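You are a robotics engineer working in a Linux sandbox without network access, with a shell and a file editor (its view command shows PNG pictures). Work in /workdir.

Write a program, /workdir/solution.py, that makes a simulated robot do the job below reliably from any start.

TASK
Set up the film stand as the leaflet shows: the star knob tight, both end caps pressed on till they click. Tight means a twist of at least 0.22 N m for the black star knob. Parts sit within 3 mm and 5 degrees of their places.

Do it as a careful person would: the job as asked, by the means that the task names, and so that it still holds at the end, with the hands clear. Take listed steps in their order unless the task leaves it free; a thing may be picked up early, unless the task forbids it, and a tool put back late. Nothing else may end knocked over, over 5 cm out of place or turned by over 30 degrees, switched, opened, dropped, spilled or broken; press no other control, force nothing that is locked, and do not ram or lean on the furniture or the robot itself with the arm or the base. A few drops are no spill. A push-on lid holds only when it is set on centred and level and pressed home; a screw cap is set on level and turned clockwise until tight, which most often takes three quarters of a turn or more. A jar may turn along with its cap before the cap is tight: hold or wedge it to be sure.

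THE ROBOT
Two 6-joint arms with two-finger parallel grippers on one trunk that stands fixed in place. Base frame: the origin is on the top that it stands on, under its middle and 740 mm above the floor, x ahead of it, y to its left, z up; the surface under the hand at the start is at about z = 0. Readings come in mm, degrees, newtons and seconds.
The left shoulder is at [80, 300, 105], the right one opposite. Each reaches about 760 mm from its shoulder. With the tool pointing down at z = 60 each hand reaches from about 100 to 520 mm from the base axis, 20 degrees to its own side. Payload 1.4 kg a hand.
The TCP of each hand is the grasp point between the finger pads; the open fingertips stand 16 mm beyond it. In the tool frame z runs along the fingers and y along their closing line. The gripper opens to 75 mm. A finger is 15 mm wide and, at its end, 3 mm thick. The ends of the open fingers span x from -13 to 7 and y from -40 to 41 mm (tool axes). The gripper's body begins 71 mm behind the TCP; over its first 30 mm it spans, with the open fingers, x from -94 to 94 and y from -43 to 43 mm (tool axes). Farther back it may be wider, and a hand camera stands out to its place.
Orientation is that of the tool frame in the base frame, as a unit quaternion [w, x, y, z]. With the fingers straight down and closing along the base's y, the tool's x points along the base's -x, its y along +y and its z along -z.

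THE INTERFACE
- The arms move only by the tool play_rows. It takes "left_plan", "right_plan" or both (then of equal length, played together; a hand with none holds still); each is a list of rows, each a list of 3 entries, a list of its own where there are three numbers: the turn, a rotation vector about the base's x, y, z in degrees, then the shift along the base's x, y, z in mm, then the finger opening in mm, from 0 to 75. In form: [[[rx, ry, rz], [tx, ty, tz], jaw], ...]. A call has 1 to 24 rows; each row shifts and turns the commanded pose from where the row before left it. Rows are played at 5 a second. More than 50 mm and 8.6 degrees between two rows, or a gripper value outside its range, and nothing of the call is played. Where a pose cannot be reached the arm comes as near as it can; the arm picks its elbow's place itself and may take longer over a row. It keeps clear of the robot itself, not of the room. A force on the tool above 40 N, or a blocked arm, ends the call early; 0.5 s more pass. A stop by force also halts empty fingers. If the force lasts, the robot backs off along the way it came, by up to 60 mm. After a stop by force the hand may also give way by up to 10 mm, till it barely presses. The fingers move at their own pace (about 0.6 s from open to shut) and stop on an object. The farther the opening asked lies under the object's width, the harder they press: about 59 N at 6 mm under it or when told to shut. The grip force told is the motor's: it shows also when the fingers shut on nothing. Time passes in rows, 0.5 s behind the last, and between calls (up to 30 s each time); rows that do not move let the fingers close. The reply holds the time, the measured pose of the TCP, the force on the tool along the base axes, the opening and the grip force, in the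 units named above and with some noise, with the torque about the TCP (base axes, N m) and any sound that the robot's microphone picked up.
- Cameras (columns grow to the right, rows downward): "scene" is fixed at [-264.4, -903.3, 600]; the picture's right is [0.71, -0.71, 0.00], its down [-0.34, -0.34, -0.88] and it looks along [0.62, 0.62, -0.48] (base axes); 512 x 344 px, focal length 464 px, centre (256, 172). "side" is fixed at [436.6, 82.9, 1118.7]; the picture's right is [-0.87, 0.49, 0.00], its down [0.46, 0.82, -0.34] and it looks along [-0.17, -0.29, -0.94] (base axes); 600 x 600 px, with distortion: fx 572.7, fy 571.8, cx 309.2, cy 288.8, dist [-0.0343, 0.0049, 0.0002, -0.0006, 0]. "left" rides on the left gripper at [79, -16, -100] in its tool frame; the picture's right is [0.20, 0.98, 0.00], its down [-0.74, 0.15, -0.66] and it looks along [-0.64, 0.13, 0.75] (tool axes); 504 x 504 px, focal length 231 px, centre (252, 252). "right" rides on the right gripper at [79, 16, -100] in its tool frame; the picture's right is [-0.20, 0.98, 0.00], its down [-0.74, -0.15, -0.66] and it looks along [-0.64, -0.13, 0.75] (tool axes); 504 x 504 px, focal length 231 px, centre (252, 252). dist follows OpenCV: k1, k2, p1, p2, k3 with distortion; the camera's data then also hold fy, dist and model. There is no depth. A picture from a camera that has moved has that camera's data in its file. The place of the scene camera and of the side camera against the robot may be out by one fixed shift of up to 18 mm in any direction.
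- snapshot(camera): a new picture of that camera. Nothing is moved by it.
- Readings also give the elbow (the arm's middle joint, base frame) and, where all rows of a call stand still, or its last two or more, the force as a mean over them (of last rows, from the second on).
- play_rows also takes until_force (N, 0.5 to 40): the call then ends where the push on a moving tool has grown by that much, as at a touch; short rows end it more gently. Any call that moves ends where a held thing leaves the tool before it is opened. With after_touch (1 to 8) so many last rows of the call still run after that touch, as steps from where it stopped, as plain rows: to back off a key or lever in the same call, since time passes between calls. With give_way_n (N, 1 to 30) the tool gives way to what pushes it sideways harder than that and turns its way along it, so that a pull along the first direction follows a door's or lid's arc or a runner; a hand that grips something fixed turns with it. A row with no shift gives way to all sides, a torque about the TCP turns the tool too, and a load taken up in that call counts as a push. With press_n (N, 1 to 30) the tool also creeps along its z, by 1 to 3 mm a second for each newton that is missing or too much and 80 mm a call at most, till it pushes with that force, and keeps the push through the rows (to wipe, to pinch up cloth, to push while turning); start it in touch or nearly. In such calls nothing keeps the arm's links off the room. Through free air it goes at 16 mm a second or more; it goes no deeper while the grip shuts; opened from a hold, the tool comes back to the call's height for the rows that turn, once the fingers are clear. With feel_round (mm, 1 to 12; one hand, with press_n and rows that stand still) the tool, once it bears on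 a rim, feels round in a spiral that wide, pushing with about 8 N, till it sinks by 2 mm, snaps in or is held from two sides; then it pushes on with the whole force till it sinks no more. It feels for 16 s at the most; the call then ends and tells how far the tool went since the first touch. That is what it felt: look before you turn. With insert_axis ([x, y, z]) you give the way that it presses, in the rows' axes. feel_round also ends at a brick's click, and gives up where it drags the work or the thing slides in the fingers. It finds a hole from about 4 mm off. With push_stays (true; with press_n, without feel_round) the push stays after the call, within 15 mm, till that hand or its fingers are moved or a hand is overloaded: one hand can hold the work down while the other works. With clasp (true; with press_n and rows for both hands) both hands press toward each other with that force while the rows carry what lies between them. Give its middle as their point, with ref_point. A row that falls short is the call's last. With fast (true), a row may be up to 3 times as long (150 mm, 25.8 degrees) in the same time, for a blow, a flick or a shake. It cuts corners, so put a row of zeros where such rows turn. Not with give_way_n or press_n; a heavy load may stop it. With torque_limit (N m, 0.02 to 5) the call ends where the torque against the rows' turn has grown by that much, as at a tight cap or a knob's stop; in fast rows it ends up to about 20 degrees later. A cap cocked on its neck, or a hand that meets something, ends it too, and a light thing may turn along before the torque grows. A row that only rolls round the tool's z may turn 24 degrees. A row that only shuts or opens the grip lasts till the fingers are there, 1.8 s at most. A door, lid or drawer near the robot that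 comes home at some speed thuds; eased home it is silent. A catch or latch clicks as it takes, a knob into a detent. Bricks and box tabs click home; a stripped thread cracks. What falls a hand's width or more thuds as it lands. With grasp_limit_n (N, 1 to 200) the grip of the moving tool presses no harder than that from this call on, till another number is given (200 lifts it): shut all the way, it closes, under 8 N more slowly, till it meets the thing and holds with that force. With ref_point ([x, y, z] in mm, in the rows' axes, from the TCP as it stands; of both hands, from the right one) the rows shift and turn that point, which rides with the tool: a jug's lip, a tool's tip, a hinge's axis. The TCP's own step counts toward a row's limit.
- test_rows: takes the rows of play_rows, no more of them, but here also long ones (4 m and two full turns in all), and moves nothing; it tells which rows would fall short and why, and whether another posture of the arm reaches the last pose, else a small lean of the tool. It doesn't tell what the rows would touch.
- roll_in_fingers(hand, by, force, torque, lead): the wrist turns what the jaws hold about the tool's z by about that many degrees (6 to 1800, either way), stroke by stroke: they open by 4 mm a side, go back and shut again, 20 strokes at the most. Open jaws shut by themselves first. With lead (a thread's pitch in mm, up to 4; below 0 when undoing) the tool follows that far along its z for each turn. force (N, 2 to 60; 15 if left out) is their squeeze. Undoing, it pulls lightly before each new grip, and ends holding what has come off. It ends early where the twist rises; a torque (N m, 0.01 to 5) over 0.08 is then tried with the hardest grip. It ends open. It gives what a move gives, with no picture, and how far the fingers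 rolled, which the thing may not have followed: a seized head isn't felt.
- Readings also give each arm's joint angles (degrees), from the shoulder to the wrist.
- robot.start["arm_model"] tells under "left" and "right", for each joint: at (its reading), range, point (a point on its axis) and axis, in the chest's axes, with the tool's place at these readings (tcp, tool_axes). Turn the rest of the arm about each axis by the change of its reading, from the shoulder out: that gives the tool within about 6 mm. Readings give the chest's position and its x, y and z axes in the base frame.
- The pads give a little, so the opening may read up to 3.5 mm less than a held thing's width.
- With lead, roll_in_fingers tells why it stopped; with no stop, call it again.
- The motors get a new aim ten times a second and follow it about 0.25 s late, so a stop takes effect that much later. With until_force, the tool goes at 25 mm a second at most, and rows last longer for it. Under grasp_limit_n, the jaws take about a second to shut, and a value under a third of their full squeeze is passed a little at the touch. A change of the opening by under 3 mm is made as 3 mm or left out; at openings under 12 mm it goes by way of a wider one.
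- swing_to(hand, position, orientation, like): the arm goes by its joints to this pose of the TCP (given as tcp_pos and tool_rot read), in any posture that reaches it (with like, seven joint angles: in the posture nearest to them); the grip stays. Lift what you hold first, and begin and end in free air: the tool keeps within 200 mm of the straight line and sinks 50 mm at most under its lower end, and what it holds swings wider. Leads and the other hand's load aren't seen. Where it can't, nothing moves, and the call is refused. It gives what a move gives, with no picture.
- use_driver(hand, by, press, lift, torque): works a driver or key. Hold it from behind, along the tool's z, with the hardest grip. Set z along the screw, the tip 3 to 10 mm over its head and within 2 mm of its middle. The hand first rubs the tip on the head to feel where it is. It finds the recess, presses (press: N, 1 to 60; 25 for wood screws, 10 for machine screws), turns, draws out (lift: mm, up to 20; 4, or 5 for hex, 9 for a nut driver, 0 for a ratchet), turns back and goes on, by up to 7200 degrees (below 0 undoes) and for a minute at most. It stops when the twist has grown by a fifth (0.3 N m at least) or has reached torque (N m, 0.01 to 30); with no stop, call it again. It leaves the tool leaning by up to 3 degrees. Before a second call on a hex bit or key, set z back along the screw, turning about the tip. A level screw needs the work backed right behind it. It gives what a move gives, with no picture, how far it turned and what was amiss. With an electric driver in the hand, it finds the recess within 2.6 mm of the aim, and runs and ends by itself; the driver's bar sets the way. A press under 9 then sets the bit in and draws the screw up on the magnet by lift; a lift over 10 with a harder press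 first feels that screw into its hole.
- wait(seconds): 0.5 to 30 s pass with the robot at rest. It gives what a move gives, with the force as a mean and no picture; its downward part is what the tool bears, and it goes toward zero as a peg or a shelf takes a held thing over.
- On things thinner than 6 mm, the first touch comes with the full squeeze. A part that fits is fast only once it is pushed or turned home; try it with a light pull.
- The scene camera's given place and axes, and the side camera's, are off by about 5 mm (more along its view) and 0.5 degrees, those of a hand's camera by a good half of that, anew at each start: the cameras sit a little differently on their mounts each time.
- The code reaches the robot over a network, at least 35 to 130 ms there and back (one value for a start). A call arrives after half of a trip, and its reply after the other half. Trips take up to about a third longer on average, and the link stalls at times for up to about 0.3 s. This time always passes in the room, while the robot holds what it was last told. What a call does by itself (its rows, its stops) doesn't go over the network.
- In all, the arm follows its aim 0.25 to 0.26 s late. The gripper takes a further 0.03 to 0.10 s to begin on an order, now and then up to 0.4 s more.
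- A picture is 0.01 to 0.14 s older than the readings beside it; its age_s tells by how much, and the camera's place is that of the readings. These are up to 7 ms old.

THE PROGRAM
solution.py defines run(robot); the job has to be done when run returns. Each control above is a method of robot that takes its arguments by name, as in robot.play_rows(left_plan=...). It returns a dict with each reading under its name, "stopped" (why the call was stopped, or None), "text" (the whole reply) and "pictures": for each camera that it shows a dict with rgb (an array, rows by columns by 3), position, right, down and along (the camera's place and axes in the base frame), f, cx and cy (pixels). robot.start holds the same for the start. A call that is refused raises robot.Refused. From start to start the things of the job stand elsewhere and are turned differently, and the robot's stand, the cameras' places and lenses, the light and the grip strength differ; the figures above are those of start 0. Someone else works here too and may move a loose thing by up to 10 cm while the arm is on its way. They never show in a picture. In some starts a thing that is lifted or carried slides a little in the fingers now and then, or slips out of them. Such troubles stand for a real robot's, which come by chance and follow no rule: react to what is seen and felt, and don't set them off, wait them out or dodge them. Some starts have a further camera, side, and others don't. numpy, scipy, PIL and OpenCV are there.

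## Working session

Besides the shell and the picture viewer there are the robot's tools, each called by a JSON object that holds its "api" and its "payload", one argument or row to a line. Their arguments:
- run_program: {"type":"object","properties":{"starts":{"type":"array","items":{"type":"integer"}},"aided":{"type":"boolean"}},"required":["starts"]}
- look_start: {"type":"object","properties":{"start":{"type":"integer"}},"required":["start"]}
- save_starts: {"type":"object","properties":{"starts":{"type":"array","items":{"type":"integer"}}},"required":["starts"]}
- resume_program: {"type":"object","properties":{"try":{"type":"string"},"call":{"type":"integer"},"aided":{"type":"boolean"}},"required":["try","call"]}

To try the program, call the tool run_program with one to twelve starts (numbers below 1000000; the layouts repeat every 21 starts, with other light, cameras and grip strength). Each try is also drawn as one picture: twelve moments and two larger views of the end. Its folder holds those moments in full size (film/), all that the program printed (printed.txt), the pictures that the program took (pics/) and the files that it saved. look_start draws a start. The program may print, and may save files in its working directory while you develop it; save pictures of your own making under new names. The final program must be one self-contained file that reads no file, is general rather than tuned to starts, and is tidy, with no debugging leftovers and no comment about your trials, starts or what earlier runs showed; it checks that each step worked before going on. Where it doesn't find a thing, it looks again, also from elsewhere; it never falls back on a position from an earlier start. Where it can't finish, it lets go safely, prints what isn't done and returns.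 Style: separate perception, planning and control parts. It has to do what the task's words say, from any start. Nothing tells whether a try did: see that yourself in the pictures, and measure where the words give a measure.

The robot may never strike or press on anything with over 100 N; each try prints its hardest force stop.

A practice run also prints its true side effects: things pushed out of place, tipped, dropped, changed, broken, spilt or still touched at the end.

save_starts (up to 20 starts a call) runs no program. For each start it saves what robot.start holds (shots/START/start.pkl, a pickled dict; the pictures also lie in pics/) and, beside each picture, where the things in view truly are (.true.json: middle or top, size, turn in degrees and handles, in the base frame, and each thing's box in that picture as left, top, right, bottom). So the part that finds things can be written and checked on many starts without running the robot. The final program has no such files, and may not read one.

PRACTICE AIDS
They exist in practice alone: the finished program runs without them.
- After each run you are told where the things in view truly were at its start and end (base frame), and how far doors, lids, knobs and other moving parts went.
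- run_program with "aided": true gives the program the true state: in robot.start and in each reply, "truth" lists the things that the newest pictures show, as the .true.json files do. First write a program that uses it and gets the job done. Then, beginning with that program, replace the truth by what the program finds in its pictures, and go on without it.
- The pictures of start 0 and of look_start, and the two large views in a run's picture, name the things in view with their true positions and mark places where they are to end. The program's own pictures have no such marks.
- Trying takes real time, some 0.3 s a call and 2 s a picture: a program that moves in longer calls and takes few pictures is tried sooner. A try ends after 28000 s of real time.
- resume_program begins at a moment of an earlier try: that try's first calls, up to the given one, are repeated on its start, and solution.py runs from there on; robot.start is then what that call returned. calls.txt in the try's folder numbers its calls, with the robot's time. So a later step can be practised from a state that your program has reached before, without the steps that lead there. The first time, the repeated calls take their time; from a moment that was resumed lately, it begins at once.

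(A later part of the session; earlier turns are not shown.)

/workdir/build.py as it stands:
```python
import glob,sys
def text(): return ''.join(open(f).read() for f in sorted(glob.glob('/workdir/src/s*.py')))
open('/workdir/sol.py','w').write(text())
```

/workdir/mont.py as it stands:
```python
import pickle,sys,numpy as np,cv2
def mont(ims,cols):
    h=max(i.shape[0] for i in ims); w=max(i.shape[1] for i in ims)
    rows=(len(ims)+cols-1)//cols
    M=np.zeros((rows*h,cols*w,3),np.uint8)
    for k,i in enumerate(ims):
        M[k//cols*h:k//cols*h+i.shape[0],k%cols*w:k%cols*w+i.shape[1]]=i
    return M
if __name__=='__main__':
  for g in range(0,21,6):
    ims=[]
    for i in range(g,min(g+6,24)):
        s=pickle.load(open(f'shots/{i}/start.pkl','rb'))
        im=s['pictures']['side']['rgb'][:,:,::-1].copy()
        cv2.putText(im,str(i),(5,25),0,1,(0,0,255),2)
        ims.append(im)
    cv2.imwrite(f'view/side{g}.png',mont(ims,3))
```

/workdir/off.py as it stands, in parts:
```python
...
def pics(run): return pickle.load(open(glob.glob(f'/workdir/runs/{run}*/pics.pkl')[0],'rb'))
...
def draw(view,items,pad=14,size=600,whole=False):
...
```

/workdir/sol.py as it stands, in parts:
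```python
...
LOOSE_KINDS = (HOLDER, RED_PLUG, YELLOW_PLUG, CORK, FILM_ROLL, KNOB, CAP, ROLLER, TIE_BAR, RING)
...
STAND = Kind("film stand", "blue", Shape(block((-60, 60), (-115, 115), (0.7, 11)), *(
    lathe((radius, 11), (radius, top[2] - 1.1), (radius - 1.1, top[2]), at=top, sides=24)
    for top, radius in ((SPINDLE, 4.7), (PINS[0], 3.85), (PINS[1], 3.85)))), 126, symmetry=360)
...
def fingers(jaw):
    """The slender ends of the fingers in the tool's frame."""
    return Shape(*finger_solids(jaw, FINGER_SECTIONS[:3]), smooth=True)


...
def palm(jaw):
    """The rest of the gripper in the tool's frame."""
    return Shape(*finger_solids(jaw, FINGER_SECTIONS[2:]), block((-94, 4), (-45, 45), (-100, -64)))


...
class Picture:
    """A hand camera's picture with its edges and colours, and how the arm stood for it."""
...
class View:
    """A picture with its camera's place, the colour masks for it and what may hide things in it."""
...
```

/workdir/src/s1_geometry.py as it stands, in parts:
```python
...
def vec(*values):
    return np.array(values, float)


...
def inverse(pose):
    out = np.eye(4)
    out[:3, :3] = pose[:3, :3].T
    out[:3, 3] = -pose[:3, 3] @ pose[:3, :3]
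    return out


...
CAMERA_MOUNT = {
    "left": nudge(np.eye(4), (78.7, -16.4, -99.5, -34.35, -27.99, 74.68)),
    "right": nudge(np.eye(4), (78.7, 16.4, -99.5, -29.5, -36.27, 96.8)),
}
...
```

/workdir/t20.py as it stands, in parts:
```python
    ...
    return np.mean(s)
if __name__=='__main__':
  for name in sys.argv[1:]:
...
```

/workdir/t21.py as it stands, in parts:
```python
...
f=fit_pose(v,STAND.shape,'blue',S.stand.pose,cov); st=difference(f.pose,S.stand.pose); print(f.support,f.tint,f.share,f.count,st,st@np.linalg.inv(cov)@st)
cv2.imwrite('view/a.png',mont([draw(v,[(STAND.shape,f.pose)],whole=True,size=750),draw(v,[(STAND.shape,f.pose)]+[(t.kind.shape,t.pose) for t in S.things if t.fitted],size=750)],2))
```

```bash
cd /workdir; cat > pv.py <<'E'
# python pv.py RUN size n[tagletter][w] ...   (w = whole picture)
from off import *
KN={k.name:k for k in LOOSE_KINDS+(STAND,)}
def dpic(d): return Picture(d['hand'],dict(rgb=cv2.imdecode(d['jpg'],1),f=d['f'],cx=d['c'][0]+.5,cy=d['c'][1]+.5),d['joints'],d['jaw'])
def dview(d):
    p=dpic(d); tool=d['camera']@inverse(CAMERA_MOUNT[d['hand']])
    return View(p,d['camera'],vec(.155,.02),[(fingers(round(d['jaw'])),tool,1.5),(palm(round(d['jaw'])),tool,2)])
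if __name__=='__main__':
    ims=[]; size=int(sys.argv[2]); last=None
    for a in sys.argv[3:]:
        run=sys.argv[1]
        if ':' in a: run,a=a.split(':')
        if run!=last: P=pics(run); last=run
        w=a.endswith('w'); a=a.rstrip('w')
        ds=[d for d in P if a in (f"{d['n']}",f"{d['n']}{d['tag'][0]}")]
        for d in ds[-1:]:
            im=draw(dview(d),[(KN[d['kind']].shape,d['pose'])],size=size,whole=w,pad=25); cv2.putText(im,f"{d['n']}",(2,12),0,.45,(0,0,255),1); ims.append(im)
    cv2.imwrite('view/a.png',mont(ims,max(1,1500//size)))
E
python -W ignore pv.py 026_start0 375 256o 258o 106c 92o 026_start15:134l 026_start15:142o 026_start15:147l 026_start15:150l
```

```text
(no output)
```

View /workdir/view/a.png

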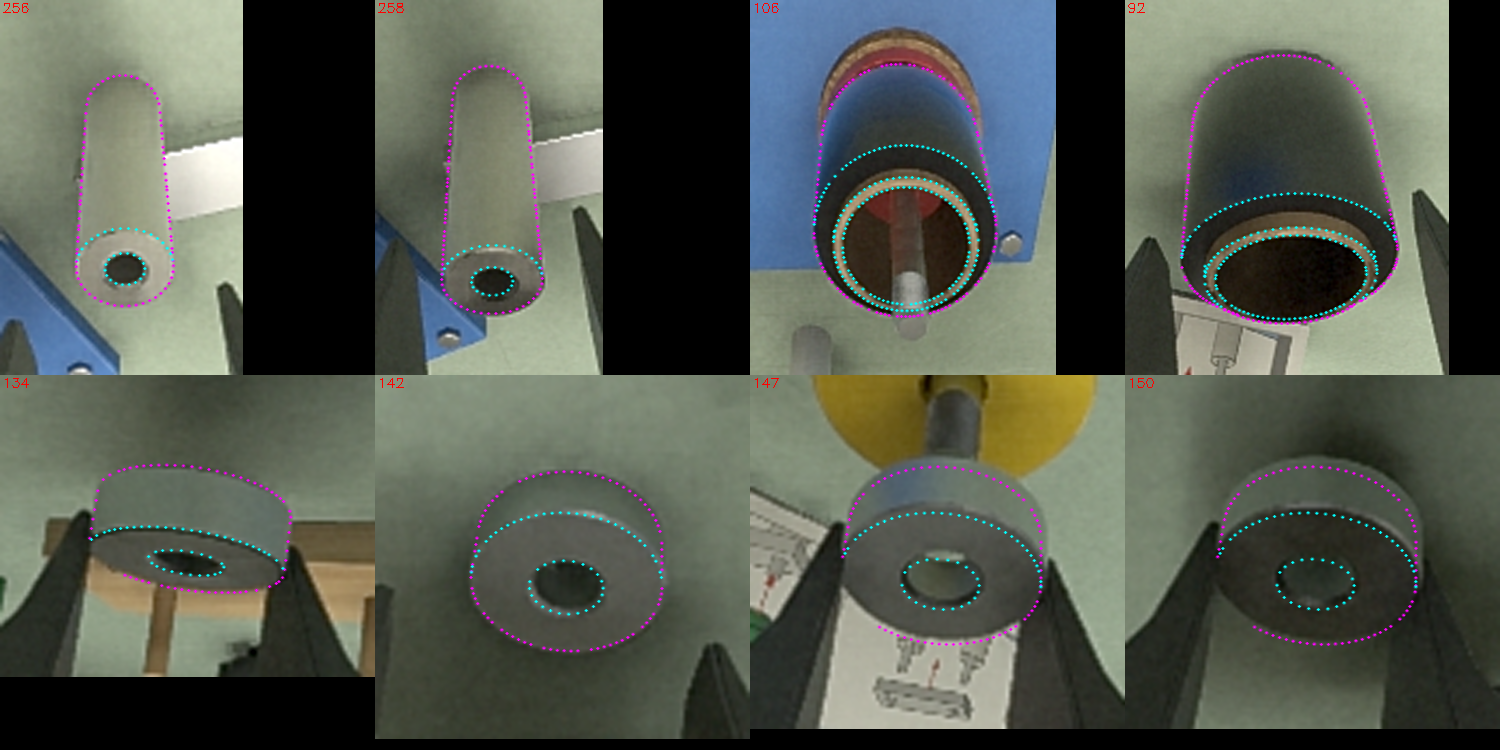

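```bash
cd /workdir && wc -l src/*.py
```

```text
  170 src/s1_geometry.py
  278 src/s2_models.py
  232 src/s3_vision.py
  366 src/s4_scene.py
  295 src/s5_planning.py
  126 src/s6_control.py
  346 src/s7_task.py
 1813 total
```

```bash
cd /workdir && cat src/s1_geometry.py src/s2_models.py
```

```text
"""Sets up the film stand as its leaflet shows.

Units are millimetres, degrees, newtons and seconds; a pose is a 4 x 4 matrix.
The file has six parts: geometry, models, perception, planning, control and the task.
"""
import itertools
from dataclasses import dataclass, field, replace
from functools import cached_property, lru_cache

import cv2
import numpy as np
from scipy import ndimage
from scipy.cluster.vq import kmeans2
from scipy.linalg import block_diag
from scipy.spatial import ConvexHull
from scipy.spatial.transform import Rotation


# ======================================================================================
# Geometry and the arms' kinematics
# ======================================================================================

UP = np.array([0.0, 0.0, 1.0])


def vec(*values):
    return np.array(values, float)


def norm(v):
    return np.linalg.norm(v, axis=-1)


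def wrap(angle, period=360.0):
    return (angle + period / 2) % period - period / 2


def heading(v):
    return np.degrees(np.arctan2(v[1], v[0]))


def direction(yaw):
    return vec(np.cos(np.radians(yaw)), np.sin(np.radians(yaw)), 0)


def angle_between(a, b):
    return np.degrees(np.arccos(np.clip(a @ b / (norm(a) * norm(b)), -1, 1)))


def shift(x, y=None, z=None):
    pose = np.eye(4)
    pose[:3, 3] = x if y is None else (x, y, z)
    return pose


def turn(axis, angle):
    """A rotation about the x (0), y (1) or z (2) axis; many at once for many angles."""
    a = np.radians(angle)
    pose = np.zeros(np.shape(a) + (4, 4))
    i, j = (axis + 1) % 3, (axis + 2) % 3
    pose[..., axis, axis] = pose[..., 3, 3] = 1
    pose[..., i, i] = pose[..., j, j] = np.cos(a)
    pose[..., j, i] = np.sin(a)
    pose[..., i, j] = -np.sin(a)
    return pose


def inverse(pose):
    out = np.eye(4)
    out[:3, :3] = pose[:3, :3].T
    out[:3, 3] = -pose[:3, 3] @ pose[:3, :3]
    return out


def apply(pose, points):
    return points @ np.swapaxes(pose[..., :3, :3], -1, -2) + (
        pose[:3, 3] if pose.ndim == 2 else pose[..., None, :3, 3])


def nudge(pose, step):
    """Shifts a pose by step[:3] and turns it about its origin by the vector step[3:]."""
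    out = pose.copy()
    out[:3, :3] = cv2.Rodrigues(np.radians(np.asarray(step[3:], float)))[0] @ pose[:3, :3]
    out[:3, 3] += step[:3]
    return out


def difference(pose, start):
    """The step that nudges start onto pose."""
    spin = Rotation.from_matrix(pose[:3, :3] @ start[:3, :3].T).as_rotvec(degrees=True)
    return np.r_[pose[:3, 3] - start[:3, 3], spin]


def raised(pose, height):
    return shift(0, 0, height) @ pose


def turned(pose, axis, angles):
    """A pose turned clockwise by each of the angles about the upright line through a point."""
    return list(shift(axis) @ turn(2, -angles) @ shift(-axis) @ pose)


def spread(*sigmas):
    return np.diag(np.square(vec(*sigmas)))


HANDS = {"left": 1, "right": -1}
UPPER_ARM, FOREARM, WRIST = 264.0, vec(245, 0, 60), 74.0
TCP_FROM_WRIST = vec(44, 0, 166.4)
POINTING_DOWN = np.diag([-1.0, 1.0, -1.0, 1.0])
JOINT_LIMITS = {
    "left": (vec(-173, -88, 24, -88, -88, -118), vec(148, 118, 175, 88, 88, 118)),
    "right": (vec(-148, -88, 24, -88, -88, -118), vec(173, 118, 175, 88, 88, 118)),
}
CAMERA_MOUNT = {
    "left": nudge(np.eye(4), (78.7, -16.4, -99.5, -34.35, -27.99, 74.68)),
    "right": nudge(np.eye(4), (78.7, 16.4, -99.5, -29.5, -36.27, 96.8)),
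}


def arm_base(hand):
    return vec(60, 300 * HANDS[hand], 105)


def bearing(hand, point):
    return heading(point - arm_base(hand))


def tool_pose(point, yaw, tilt):
    """The tool at a point, its closing line level, its fingers leaning by tilt toward yaw."""
    return shift(point) @ turn(2, yaw) @ turn(1, -tilt) @ POINTING_DOWN


def link_poses(hand, joints):
    """Poses of the upper arm, forearm, wrist and tool; the joints may be many sets."""
    q = np.moveaxis(np.asarray(joints, float), -1, 0)
    upper = shift(arm_base(hand)) @ turn(2, q[0]) @ shift(20, 0, 0) @ turn(1, q[1])
    fore = upper @ shift(0, 0, UPPER_ARM) @ turn(1, q[2] - 90)
    wrist = fore @ shift(FOREARM) @ turn(1, q[3] - 90) @ shift(0, 0, -WRIST)
    tool = wrist @ turn(0, q[4]) @ turn(2, q[5]) @ POINTING_DOWN @ shift(TCP_FROM_WRIST)
    return upper, fore, wrist, tool


def forward(hand, joints):
    return link_poses(hand, joints)[3]


def solve_joints(hand, poses):
    """The joints for one pose or many; NaN where the arm is too short."""
    rot = poses[..., :3, :3]
    wrist = poses[..., :3, 3] - rot @ TCP_FROM_WRIST - arm_base(hand)
    yaw = np.arctan2(wrist[..., 1], wrist[..., 0])
    m = turn(2, -np.degrees(yaw))[..., :3, :3] @ rot @ POINTING_DOWN[:3, :3]
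    pitch = np.arctan2(m[..., 0, 2], m[..., 2, 2])
    out = norm(wrist[..., :2]) - 20 + WRIST * np.sin(pitch)
    up = wrist[..., 2] + WRIST * np.cos(pitch)
    fore = norm(FOREARM)
    cosine = (out ** 2 + up ** 2 - UPPER_ARM ** 2 - fore ** 2) / (2 * UPPER_ARM * fore)
    bend = np.arccos(np.where(np.abs(cosine) < 1, cosine, np.nan))
    shoulder = np.arctan2(out, up) - np.arctan2(fore * np.sin(bend), UPPER_ARM + fore * np.cos(bend))
    elbow = bend + np.arctan2(FOREARM[2], FOREARM[0])
    return np.degrees(np.stack([
        yaw, shoulder, elbow, pitch + np.pi - shoulder - elbow,
        np.arcsin(np.clip(-m[..., 1, 2], -1, 1)), np.arctan2(m[..., 1, 0], m[..., 1, 1])], -1))


def within_limits(hand, joints, margin):
    """The joints, or NaN where one of them comes within the margin of its end."""
    low, high = JOINT_LIMITS[hand]
    return np.where(np.all((joints > low + margin) & (joints < high - margin), -1)[..., None], joints, np.nan)


# ======================================================================================
# Models: the shapes of the parts, the stand and the robot
# ======================================================================================

def along_line(a, b, spacing):
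    """Rows of a point, and the stretch of line that it stands for, from a to b."""
    count = max(1, round(norm(b - a) / spacing))
    return [(a + (b - a) * (k + 0.5) / count, (b - a) / count) for k in range(count)]


class Solid:
    """A convex body. An edge sample holds a point, a tangent and the normals on both sides."""

    def __init__(self, corners):
        corners = np.asarray(corners, float)
        hull = ConvexHull(corners)
        self.corners = corners[hull.vertices]
        self.planes = np.unique(hull.equations.round(5), axis=0)
        self.middle = (corners.min(0) + corners.max(0)) / 2
        self.radius = norm(corners - self.middle).max()
        normals, edges = hull.equations[:, :3], []
        for face, others in enumerate(hull.neighbors):
            for k, other in enumerate(others):
                if face < other and normals[face] @ normals[other] < 0.9999:
                    ends = corners[np.delete(hull.simplices[face], k)]
                    edges += [(*sample, normals[face], normals[other])
                              for sample in along_line(*ends, max(1.5, self.radius / 40))]
        self.edges = np.array(edges)

    def distance(self, points):
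        return (points @ self.planes[:, :3].T + self.planes[:, 3]).max(-1)

    def entry(self, eye, rays, swell):
        """At what multiple of each ray it enters the swollen body; infinity where it misses."""
        result = np.full(len(rays), np.inf)
        near = norm(np.cross(rays, self.middle - eye)) < (self.radius + 2 * abs(swell)) * norm(rays)
        if near.any():
            speed = rays[near] @ self.planes[:, :3].T + 1e-9
            reach = (swell - self.planes[:, 3] - self.planes[:, :3] @ eye) / speed
            enter = np.where(speed < 0, reach, 0).max(1)
            leave = np.where(speed > 0, reach, np.inf).min(1)
            result[near] = np.where(enter < leave, enter, np.inf)
        return result


def circle(radius, z, at=(0, 0), sides=40):
    a = np.linspace(0, 2 * np.pi, sides, endpoint=False)
    return np.c_[at[0] + radius * np.cos(a), at[1] + radius * np.sin(a), np.full(sides, z)]


def lathe(*profile, at=(0, 0), sides=40):
    """A convex turned body from (radius, height) pairs."""
    return Solid(np.vstack([circle(radius, z, at, sides) for radius, z in profile]))


def block(xs, ys, zs):
    return Solid(list(itertools.product(xs, ys, zs)))


def rim(radius, z, facing=1, at=(0, 0)):
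    """Edge samples round a hole in a level face."""
    points = circle(radius, z, at, max(16, int(4 * radius)))
    tangents = (np.roll(points, -1, 0) - np.roll(points, 1, 0)) / 2
    normals = np.tile(UP * facing, (len(points), 1))
    return np.stack([points, tangents, normals, normals], 1)


class Shape:
    """A thing made of convex bodies, with the rims of its holes. A smooth one shows no creases."""

    def __init__(self, *solids, rims=(), smooth=False):
        self.solids, self.smooth = solids, smooth
        self.edges = np.concatenate([solid.edges for solid in solids] + list(rims))
        self.corners = np.vstack([solid.corners for solid in solids])
        self.radius = norm(self.corners[:, :2]).max()

    def distance(self, points):
        return np.min([solid.distance(points) for solid in self.solids], 0)

    def entry(self, eye, rays, swell):
        return np.min([solid.entry(eye, rays, swell) for solid in self.solids], 0)

    @lru_cache(maxsize=None)
    def skin(self, spacing):
        """Points spread over the surface."""
        points = [self.corners, self.edges[:, 0]]
        for solid in self.solids:
            low, high = solid.corners.min(0), solid.corners.max(0)
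            axes = [np.linspace(a, b, int((b - a) / spacing) + 2) for a, b in zip(low, high)]
            grid = np.stack(np.meshgrid(*axes), -1).reshape(-1, 3)
            depths = grid @ solid.planes[:, :3].T + solid.planes[:, 3]
            depth, normal = depths.max(1), solid.planes[depths.argmax(1), :3]
            points.append((grid - normal * depth[:, None])[(depth < 0.1) & (depth > -spacing / 2)])
        points = np.vstack(points)
        points = points[self.distance(points) > -0.5]
        return points[np.unique(np.round(points / spacing), axis=0, return_index=True)[1]]


@dataclass(frozen=True, eq=False)
class Kind:
    """A sort of thing. Its frame lies in the middle of its foot, as it stands in the assembly.

    The shapes follow the edges that a camera sees, which lie a little inside the rounded corners.
    It is held across its y, where it is `width` wide, with the fingertips `tips` above its foot.
    It looks the same after a turn by `symmetry` (0: any turn), and it may lie in any of its `rests`.
    """
    name: str
    colour: str
    shape: Shape
    height: float
    width: float = 0.0
    tips: float = 0.0
    symmetry: float = 0.0
    count: int = 1
    rests: tuple = (np.eye(4),)


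def drum(radius, height, hole, bevel):
    return Shape(lathe((radius, bevel), (radius, height - bevel)),
                 rims=[rim(hole, height - bevel), rim(hole, bevel, -1)])


def plug(flange_up):
    def level(z):
        return 30 - z if flange_up else z
    return Shape(lathe((27, level(0.4)), (27, level(9.5))),
                 lathe((18.6, level(9.5)), (18.6, level(18.6)), (15.5, level(30))),
                 rims=[rim(5.9, level(30), 1 - 2 * flange_up), rim(5.6, level(0.4), 2 * flange_up - 1)])


def star_knob():
    profile = ((7.7, 8), (8, 8.3), (8, 22.2), (7.4, 23.5), (6.2, 24))
    lobes = [lathe(*profile, at=direction(yaw) * 16, sides=16) for yaw in range(0, 360, 60)]
    return Shape(lathe((13, 0), (13, 24), sides=24), *lobes, rims=[rim(5.3, 24)], smooth=True)


CORK = Kind("cork brake disc", "brown", drum(30, 10, 5.5, 0.3), height=10, width=60, tips=2.5)
RED_PLUG = Kind("red core plug", "red", plug(flange_up=False), height=30, width=54, tips=2.5)
FILM_ROLL = Kind("black film roll", "dusky", Shape(
    lathe((28, 4.5), (28, 55.5)), lathe((22, 0), (22, 60)), rims=[rim(19.3, 60), rim(19.3, 0, -1)]),
    height=60, width=56, tips=24)
YELLOW_PLUG = Kind("yellow core plug", "yellow", plug(flange_up=True), height=30, width=54, tips=18)
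RING = Kind("steel pressure ring", "pale", drum(16, 10, 6.2, 0.2), height=10, width=32, tips=2.5)
KNOB = Kind("black star knob", "black", star_knob(), height=24, width=42, tips=8, symmetry=60)
ROLLER = Kind("white guide roller", "pale", drum(11, 75, 4.5, 0.4), height=75, width=22, tips=42, count=2,
              rests=(np.eye(4), shift(-37.5, 0, 11) @ turn(1, 90)))
TIE_BAR = Kind("tie bar", "pale", Shape(block((-42, 42), (-12, 12), (0.2, 9.8)), rims=[
    rim(4.5, z, facing, (x, 0)) for x in (-30.1, 30.1) for z, facing in ((9.8, 1), (0.2, -1))]),
    height=10, width=24, tips=2.5, symmetry=180)
CAP = Kind("green end cap", "green", Shape(lathe((7.5, 0), (8, 0.5), (8, 14.5), (6.8, 15.5), (5, 16)), smooth=True),
           height=16, width=16, tips=4, count=2)
HOLDER = Kind("roller holder", "brown", Shape(block((-60, 60), (-30, 30), (0.5, 11.5)), *(
    lathe((3.5, 11.5), (3.5, 40), at=(x, 0), sides=12) for x in (-30, 30))), 40, symmetry=180)
LOOSE_KINDS = (HOLDER, RED_PLUG, YELLOW_PLUG, CORK, FILM_ROLL, KNOB, CAP, ROLLER, TIE_BAR, RING)

SPINDLE, PINS = vec(0, 55, 126), (vec(-20, -30, 108), vec(20, -75, 108))
STAND = Kind("film stand", "blue", Shape(block((-60, 60), (-115, 115), (0.7, 11)), *(
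    lathe((radius, 11), (radius, top[2] - 1.1), (radius - 1.1, top[2]), at=top, sides=24)
    for top, radius in ((SPINDLE, 4.7), (PINS[0], 3.85), (PINS[1], 3.85)))), 126, symmetry=360)

@dataclass(frozen=True, eq=False)
class Step:
    """A step of the leaflet: what goes over which post, the height at which its foot ends up,
    and how far it may slide down by itself where the gripper has no room to follow."""
    kind: Kind
    post: np.ndarray
    height: float
    slide: float = 0.0

    @property
    def depth(self):
        return self.post[2] - self.height

    @property
    def pose(self):
        """The part's place in the stand's frame."""
        return shift(*self.post[:2], self.height) @ turn(2, heading(PINS[1] - PINS[0]))


STEPS = (
    Step(CORK, SPINDLE, 12, slide=60), Step(RED_PLUG, SPINDLE, 22, slide=50), Step(FILM_ROLL, SPINDLE, 32, slide=10),
    Step(YELLOW_PLUG, SPINDLE, 72, slide=10), Step(RING, SPINDLE, 102), Step(KNOB, SPINDLE, 112),
    Step(ROLLER, PINS[0], 12, slide=20), Step(ROLLER, PINS[1], 12, slide=20),
    Step(TIE_BAR, (PINS[0] + PINS[1]) / 2, 87), Step(CAP, PINS[0], 98), Step(CAP, PINS[1], 98))


def prism(half_length, *section):
    return Solid([(x, y, z) for x in (-half_length, half_length) for y, z in section])


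LEAFLET = Kind("leaflet", "paper", Shape(prism(210, (-96, 3), (-93, 1.5), (46, 263.5), (43, 265))), 265, symmetry=360)
LEAFLET_BULK = Shape(prism(210, (-97, 0), (-97, 4), (42, 266), (48, 266), (97, 0)))

FINGER_SECTIONS = ((16, -4.4, 2.7), (-11, -29.3, 7.5), (-24, -41.2, 12.9), (-42, -60, 20.6), (-51, -94, 24.5),
                   (-70, -94, 24.5))


def finger_solids(jaw, sections):
    """Both fingers between cross-sections, each given as its z, its farthest x and its thickness."""
    return [Solid([(x, side * (jaw / 2 + w), z) for z, far, thick in pair for x in (far, 6) for w in (0, thick)])
            for side in (1, -1) for pair in zip(sections, sections[1:])]


@lru_cache(maxsize=None)
def fingers(jaw):
    """The slender ends of the fingers in the tool's frame."""
    return Shape(*finger_solids(jaw, FINGER_SECTIONS[:3]), smooth=True)


@lru_cache(maxsize=None)
def palm(jaw):
    """The rest of the gripper in the tool's frame."""
    return Shape(*finger_solids(jaw, FINGER_SECTIONS[2:]), block((-94, 4), (-45, 45), (-100, -64)))


@lru_cache(maxsize=None)
def hand_camera(hand):
    """The camera and its stick in the tool's frame."""
    lens = CAMERA_MOUNT[hand]
    body = apply(lens, np.array(list(itertools.product((-16, 16), (-16, 16), (-28, -1)))))
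    stick = [(x, y + dy, z + dz) for x, y, z in ((-20, 0, -125), lens[:3, 3] - lens[:3, 2] * 18)
             for dy in (-7, 7) for dz in (-7, 7)]
    return Shape(Solid(body), Solid(stick))


ARM_BALLS = (
    ((0, 0, 0, 52), (0, 0, 65, 42), (0, 0, 130, 42), (0, 0, 195, 45), (0, 0, 264, 60)),
    ((40, 0, 55, 55), (100, 0, 60, 36), (150, 0, 60, 35), (200, 0, 60, 35), (245, 0, 60, 42)),
    ((0, 0, 35, 40), (0, 0, 0, 40), (60, 0, 0, 42)),
    ((-44, 0, -140, 38), (-44, 0, -110, 38)))

ROBOT_FEET = Shape(
    *(block((22, 98), (y - 102, y + 102), (0, 4)) for y in (-300, 300)),
    *(lathe((48, 0), (48, 140), at=(60, y), sides=12) for y in (-300, 300)),
    lathe((54, 0), (54, 50), sides=16), lathe((42, 50), (42, 110), sides=12),
    Solid(np.vstack([circle(25, 100, sides=8), circle(25, 700, at=(-250, 0), sides=8)])))


@dataclass(eq=False)
class Thing:
    """A thing of the job and where it is believed to be."""
    kind: Kind
    pose: np.ndarray
    quality: float = 0.0
    fitted: bool = False

    @property
    def place(self):
        return self.pose[:3, 3]

    @property
    def middle(self):
        return apply(self.pose, UP * self.kind.height / 2)

    @property
    def bottom(self):
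        return apply(self.pose, self.kind.shape.corners)[:, 2].min()

    @property
    def upright(self):
        return self.pose[2, 2] > 0.9

    @property
    def shows_yaw(self):
        return self.kind.symmetry > 0 or not self.upright

    @property
    def inside(self):
        """Some points a little under its surface."""
        skin = self.kind.shape.skin(6)
        return 0.75 * apply(self.pose, skin[::len(skin) // 60 | 1]) + 0.25 * self.middle

    def overlaps(self, other):
        """Whether the two would fill much of the same room."""
        return any((a.kind.shape.distance(apply(inverse(a.pose), b.inside)) < 0).mean() > 0.15
                   for a, b in ((self, other), (other, self)))
```

```bash
cd /workdir && cat src/s3_vision.py
```

```text
# ======================================================================================
# Perception: fitting shapes to pictures
# ======================================================================================

def sample(image, pixels, method=cv2.INTER_LINEAR):
    """The image's values at a two-dimensional array of pixel positions."""
    return cv2.remap(image, pixels.astype(np.float32), None, method, borderMode=cv2.BORDER_REPLICATE)


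class Picture:
    """A hand camera's picture with its edges and colours, and how the arm stood for it."""

    def __init__(self, hand, data, joints, jaw):
        self.hand, self.joints, self.jaw = hand, joints, jaw
        self.rgb = np.asarray(data["rgb"])
        self.focal, self.centre = data["f"], vec(data["cx"], data["cy"]) - 0.5
        self.size = vec(*self.rgb.shape[1::-1])
        self.masks = {}

    @cached_property
    def slopes(self):
        """Gradients of brightness and of two colour differences, against the local brightness."""
        mix = np.float32([[0.3, 0.5, 0.2], [-0.8, 1.6, -0.8], [0.7, 0, -0.7]])
        image = cv2.GaussianBlur(cv2.transform(self.rgb.astype(np.float32), mix), (0, 0), 0.6)
        level = cv2.GaussianBlur(image[..., 0], (0, 0), 6)[..., None] + 40
        return [cv2.Scharr(image, -1, dx, 1 - dx) / (32 * level) for dx in (1, 0)]

    @cached_property
    def edge_field(self):
        """Edge strength from 0 to 1 as a vector that turns twice as fast as the edge."""
        gx, gy = self.slopes
        doubled = np.dstack([(gx * gx - gy * gy).sum(2), 2 * (gx * gy).sum(2)])
        return doubled / (norm(doubled)[..., None] + 0.035 ** 2)

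    @cached_property
    def tones(self):
        """Logarithmic brightness, greenness and warmth."""
        mix = np.float32([[0.3, 0.5, 0.2], [-0.5, 1, -0.5], [0.5, 0, -0.5]])
        return cv2.transform(np.log(cv2.GaussianBlur(self.rgb.astype(np.float32), (0, 0), 0.8) + 4), mix)

    def pixels(self, points):
        """Where points given in the camera's axes appear."""
        return points[..., :2] / np.maximum(points[..., 2:], 1) * self.focal + self.centre

    def rays(self, pixels):
        flat = (pixels - self.centre) / self.focal
        return np.concatenate([flat, np.ones_like(flat[..., :1])], -1)

    def inside(self, pixels, border=3):
        return np.all((pixels > border) & (pixels < self.size - 1 - border), -1)

    def nearest_edges(self, pixels, normals, reach):
        """How far along each normal the best edge lies, and how clear it is from 0 to 1."""
        steps = np.arange(-reach - 1, reach + 1.01, 0.5)
        line = pixels[:, None] + normals[:, None] * steps[:, None]
        gx, gy = (sample(slope, line, cv2.INTER_CUBIC) for slope in self.slopes)
        nx, ny = normals.T[:, :, None, None]
        across, lengthwise = norm(gx * nx + gy * ny), norm(gx * ny - gy * nx)
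        before, here, after = across[:, :-2], across[:, 1:-1], across[:, 2:]
        power = np.maximum(here ** 2 - 3 * lengthwise[:, 1:-1] ** 2, 0)
        clear = (here >= before) * (here >= after) * power / (power + 0.02 ** 2)
        best = (clear * here ** 0.5 * np.exp(-(steps[1:-1] / reach) ** 2)).argmax(1)
        a, b, c, clear = (v[np.arange(len(best)), best] for v in (before, here, after, clear))
        return steps[best + 1] + 0.25 * np.clip((c - a) / (2 * b - a - c + 1e-9), -1, 1), clear


@dataclass
class View:
    """A picture with its camera's place, the colour masks for it and what may hide things in it."""
    picture: Picture
    camera: np.ndarray
    table_tone: np.ndarray
    screens: list = field(default_factory=list)

    def mask(self, colour):
        masks = self.picture.masks
        if colour not in masks:
            masks[colour] = colour_mask(self.picture, self.table_tone, colour)
        return masks[colour]

    def pixels(self, points):
        return self.picture.pixels(apply(inverse(self.camera), points))

    def ground(self, pixels, height):
        """Where the rays through pixels come down to a height."""
        rays = self.picture.rays(pixels) @ self.camera[:3, :3].T
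        drop = (height - self.camera[2, 3]) / np.minimum(rays[..., 2:], -0.02)
        return self.camera[:3, 3] + rays * drop

    def open_to(self, points):
        """Which points lie in the picture and are hidden by none of the screens."""
        eye = self.camera[:3, 3]
        shown = self.picture.inside(self.pixels(points))
        for shape, pose, swell in self.screens:
            if shown.any():
                shown[shown] = shape.entry(
                    apply(inverse(pose), eye), (points[shown] - eye) @ pose[:3, :3], swell) > 1
        return shown


class Outline:
    """The edges of a shape as a view would show them, and how they move when it is nudged."""

    def __init__(self, view, shape, pose, most=160):
        eye = apply(inverse(pose), view.camera[:3, 3])
        edges = shape.edges
        facing = np.einsum("nij,nj->ni", edges[:, 2:], eye - edges[:, 0]) > 0
        bend = (edges[:, 2] * edges[:, 3]).sum(1)
        border = facing[:, 0] != facing[:, 1]
        keep = border | (facing.all(1) & ((bend < 0.6) | (bend > 0.99999)))
        edges, border = edges[keep], border[keep]
        rays = edges[:, 0] - eye
        length = norm(np.cross(rays, edges[:, 1])) / norm(rays) ** 2 * view.picture.focal
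        count = np.cumsum(length) // max(2.0, length.sum() / (1.5 * most))
        keep = np.diff(count, prepend=-1) > 0
        edges, border, rays = edges[keep], border[keep], rays[keep]
        entry = shape.entry(eye, rays, -0.25)
        points, outer = apply(pose, edges[:, 0]), border & np.isinf(entry)
        shown = entry > 1
        if shape.smooth:
            shown &= outer | np.all(edges[:, 2] == edges[:, 3], 1)
        keep = shown & view.open_to(points)
        self.share, self.outer = keep.sum() / max(1, shown.sum()), outer[keep]
        edges, rays, points = edges[keep], rays[keep], points[keep]
        normals = np.cross(rays, edges[:, 1])
        normals *= np.where((normals * edges[:, 2:].sum(1)).sum(1) < 0, -1, 1)[:, None]
        normals = (normals @ pose[:3, :3].T @ view.camera[:3, :3])[:, :2]
        self.normals = normals / (norm(normals)[:, None] + 1e-9)
        self.points, self.pixels = points, view.pixels(points)
        arms = points - pose[:3, 3]
        moves = [np.broadcast_to(axis, arms.shape) for axis in np.eye(3)]
        moves += [np.radians(np.cross(axis, arms)) for axis in np.eye(3)]
        self.motion = np.stack([view.pixels(points + move * 0.01) - self.pixels for move in moves], -1) * 100

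    def scores(self, view, steps, colour, blur):
        """How well edges and colour agree with the outline after each of the steps."""
        pixels = self.pixels + np.einsum("nik,sk->sni", self.motion, steps)
        low = np.maximum(pixels.min((0, 1)) - 8, 0).astype(int).clip(0, view.picture.size.astype(int) - 4)
        high = np.maximum(pixels.max((0, 1)) + 9, low + 4).astype(int)

        def soften(image):
            return cv2.GaussianBlur(image[low[1]:high[1], low[0]:high[0]], (0, 0), blur)

        nx, ny = self.normals.T
        doubled = sample(soften(view.picture.edge_field), pixels - low)
        score = doubled[..., 0] * (nx * nx - ny * ny) + doubled[..., 1] * 2 * nx * ny
        if colour and self.outer.any():
            mask, step = soften(view.mask(colour)), self.normals * (1.5 + blur / 2)
            score += self.outer * (sample(mask, pixels - low - step) - 0.7 * sample(mask, pixels - low + step))
        return score.mean(1)


@dataclass
class Fit:
    """A shape's pose in one view. Support is the share of its outline that the picture confirms."""
    pose: np.ndarray
    cov: np.ndarray
    support: float = 0.0
    tint: float = 0.0
    share: float = 0.0
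    count: int = 0

    @property
    def quality(self):
        return self.support * min(1.0, self.tint / 0.6)


def search_pose(view, shape, colour, pose, cov):
    """Draws poses from the prior and narrows in on those that match the picture best."""
    random = np.random.default_rng(0)
    weights, step, scatter = np.linalg.inv(cov), np.zeros(6), cov
    for _ in range(6):
        outline = Outline(view, shape, nudge(pose, step), most=70)
        if len(outline.pixels) < 8:
            break
        wander = np.sqrt(np.einsum("nik,kl,nil->n", outline.motion, scatter, outline.motion).mean())
        if wander < 0.9:
            break
        trials = random.standard_normal((900 if wander > 5 else 300, 6)) @ np.linalg.cholesky(scatter).T * 1.4
        trials[0] = 0
        scores = outline.scores(view, trials, colour, np.clip(wander / 4, 0.7, 3))
        scores -= 0.006 * np.einsum("si,ij,sj->s", trials + step, weights, trials + step)
        best = trials[np.argsort(-scores)[:12]]
        scatter = 0.5 * np.cov(best.T) + 0.12 * scatter
        step = step + best[0]
    return step


def fit_pose(view, shape, colour, pose, cov, search=True):
    """The most likely pose of a shape, given a prior pose, its covariance and the view."""
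    step = np.r_[search_pose(view, shape, colour, pose, cov) if search else np.zeros(6), 0]
    prior = block_diag(np.linalg.inv(cov), 1 / 0.15 ** 2)
    for reach in (2.5, 2.0, 1.5, 1.5):
        outline = Outline(view, shape, nudge(pose, step[:6]))
        if len(outline.pixels) < 8:
            return Fit(pose, cov)
        offsets, clear = view.picture.nearest_edges(outline.pixels, outline.normals, reach)
        slopes = np.c_[np.einsum("ni,nik->nk", outline.normals, outline.motion), outline.outer]
        offsets, change = offsets - step[6] * outline.outer, np.zeros(7)
        for scale in (reach / 2, reach / 3, reach / 4):
            weights = clear / (1 + ((offsets - slopes @ change) / scale) ** 2) ** 2 / 0.4 ** 2
            information = slopes.T @ (slopes * weights[:, None]) + prior
            change = np.linalg.solve(information, slopes.T @ (weights * offsets) - prior @ step)
        step += change
    agreed = (np.abs(offsets - slopes @ change) < 0.8) & (clear > 0.35)
    tint = 1.0
    if colour and outline.outer.any():
        tint = sample(view.mask(colour), (outline.pixels - 2 * outline.normals)[None, outline.outer]).mean()
    return Fit(nudge(pose, step[:6]), np.linalg.inv(information)[:6, :6],
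               agreed.mean(), float(tint), outline.share, len(agreed))


def colour_mask(picture, table_tone, colour):
    """Marks the pixels of a colour, judged against the table's tone so that the light drops out."""
    level, green, warm = np.moveaxis(picture.tones - np.float32([0, *table_tone]), -1, 0)
    like_table = (np.abs(green) < 0.05) & (np.abs(warm) < 0.09)
    light = level - np.percentile(level[like_table] if like_table.sum() > 2000 else level, 70)
    tests = {
        "table": lambda: like_table & (light > -1.0),
        "blue": lambda: (warm < -0.2) & (green < 0.15),
        "red": lambda: (green < -0.24) & (warm > 0.07),
        "yellow": lambda: (warm > 0.3) & (green > 0.08) & (green > warm - 0.33),
        "brown": lambda: (warm > 0.15) & (green < warm - 0.19) & (green > -0.22) & (green < 0.12),
        "green": lambda: (green > 0.2) & (warm < 0.15) & (light > -1.8),
        "black": lambda: light < -0.85,
        "dusky": lambda: (light < -0.6) & (np.abs(green) < 0.16) & (warm > -0.1) & (warm < 0.3),
        "paper": lambda: (green < -0.06) & (green > -0.25) & (np.abs(warm) < 0.25) & (light > -0.3),
        "pale": lambda: (green < -0.04) & (green > -0.25) & (warm > -0.25) & (warm < 0.12) & (light > -0.9),
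    }
    return tests[colour]().astype(np.float32)
```

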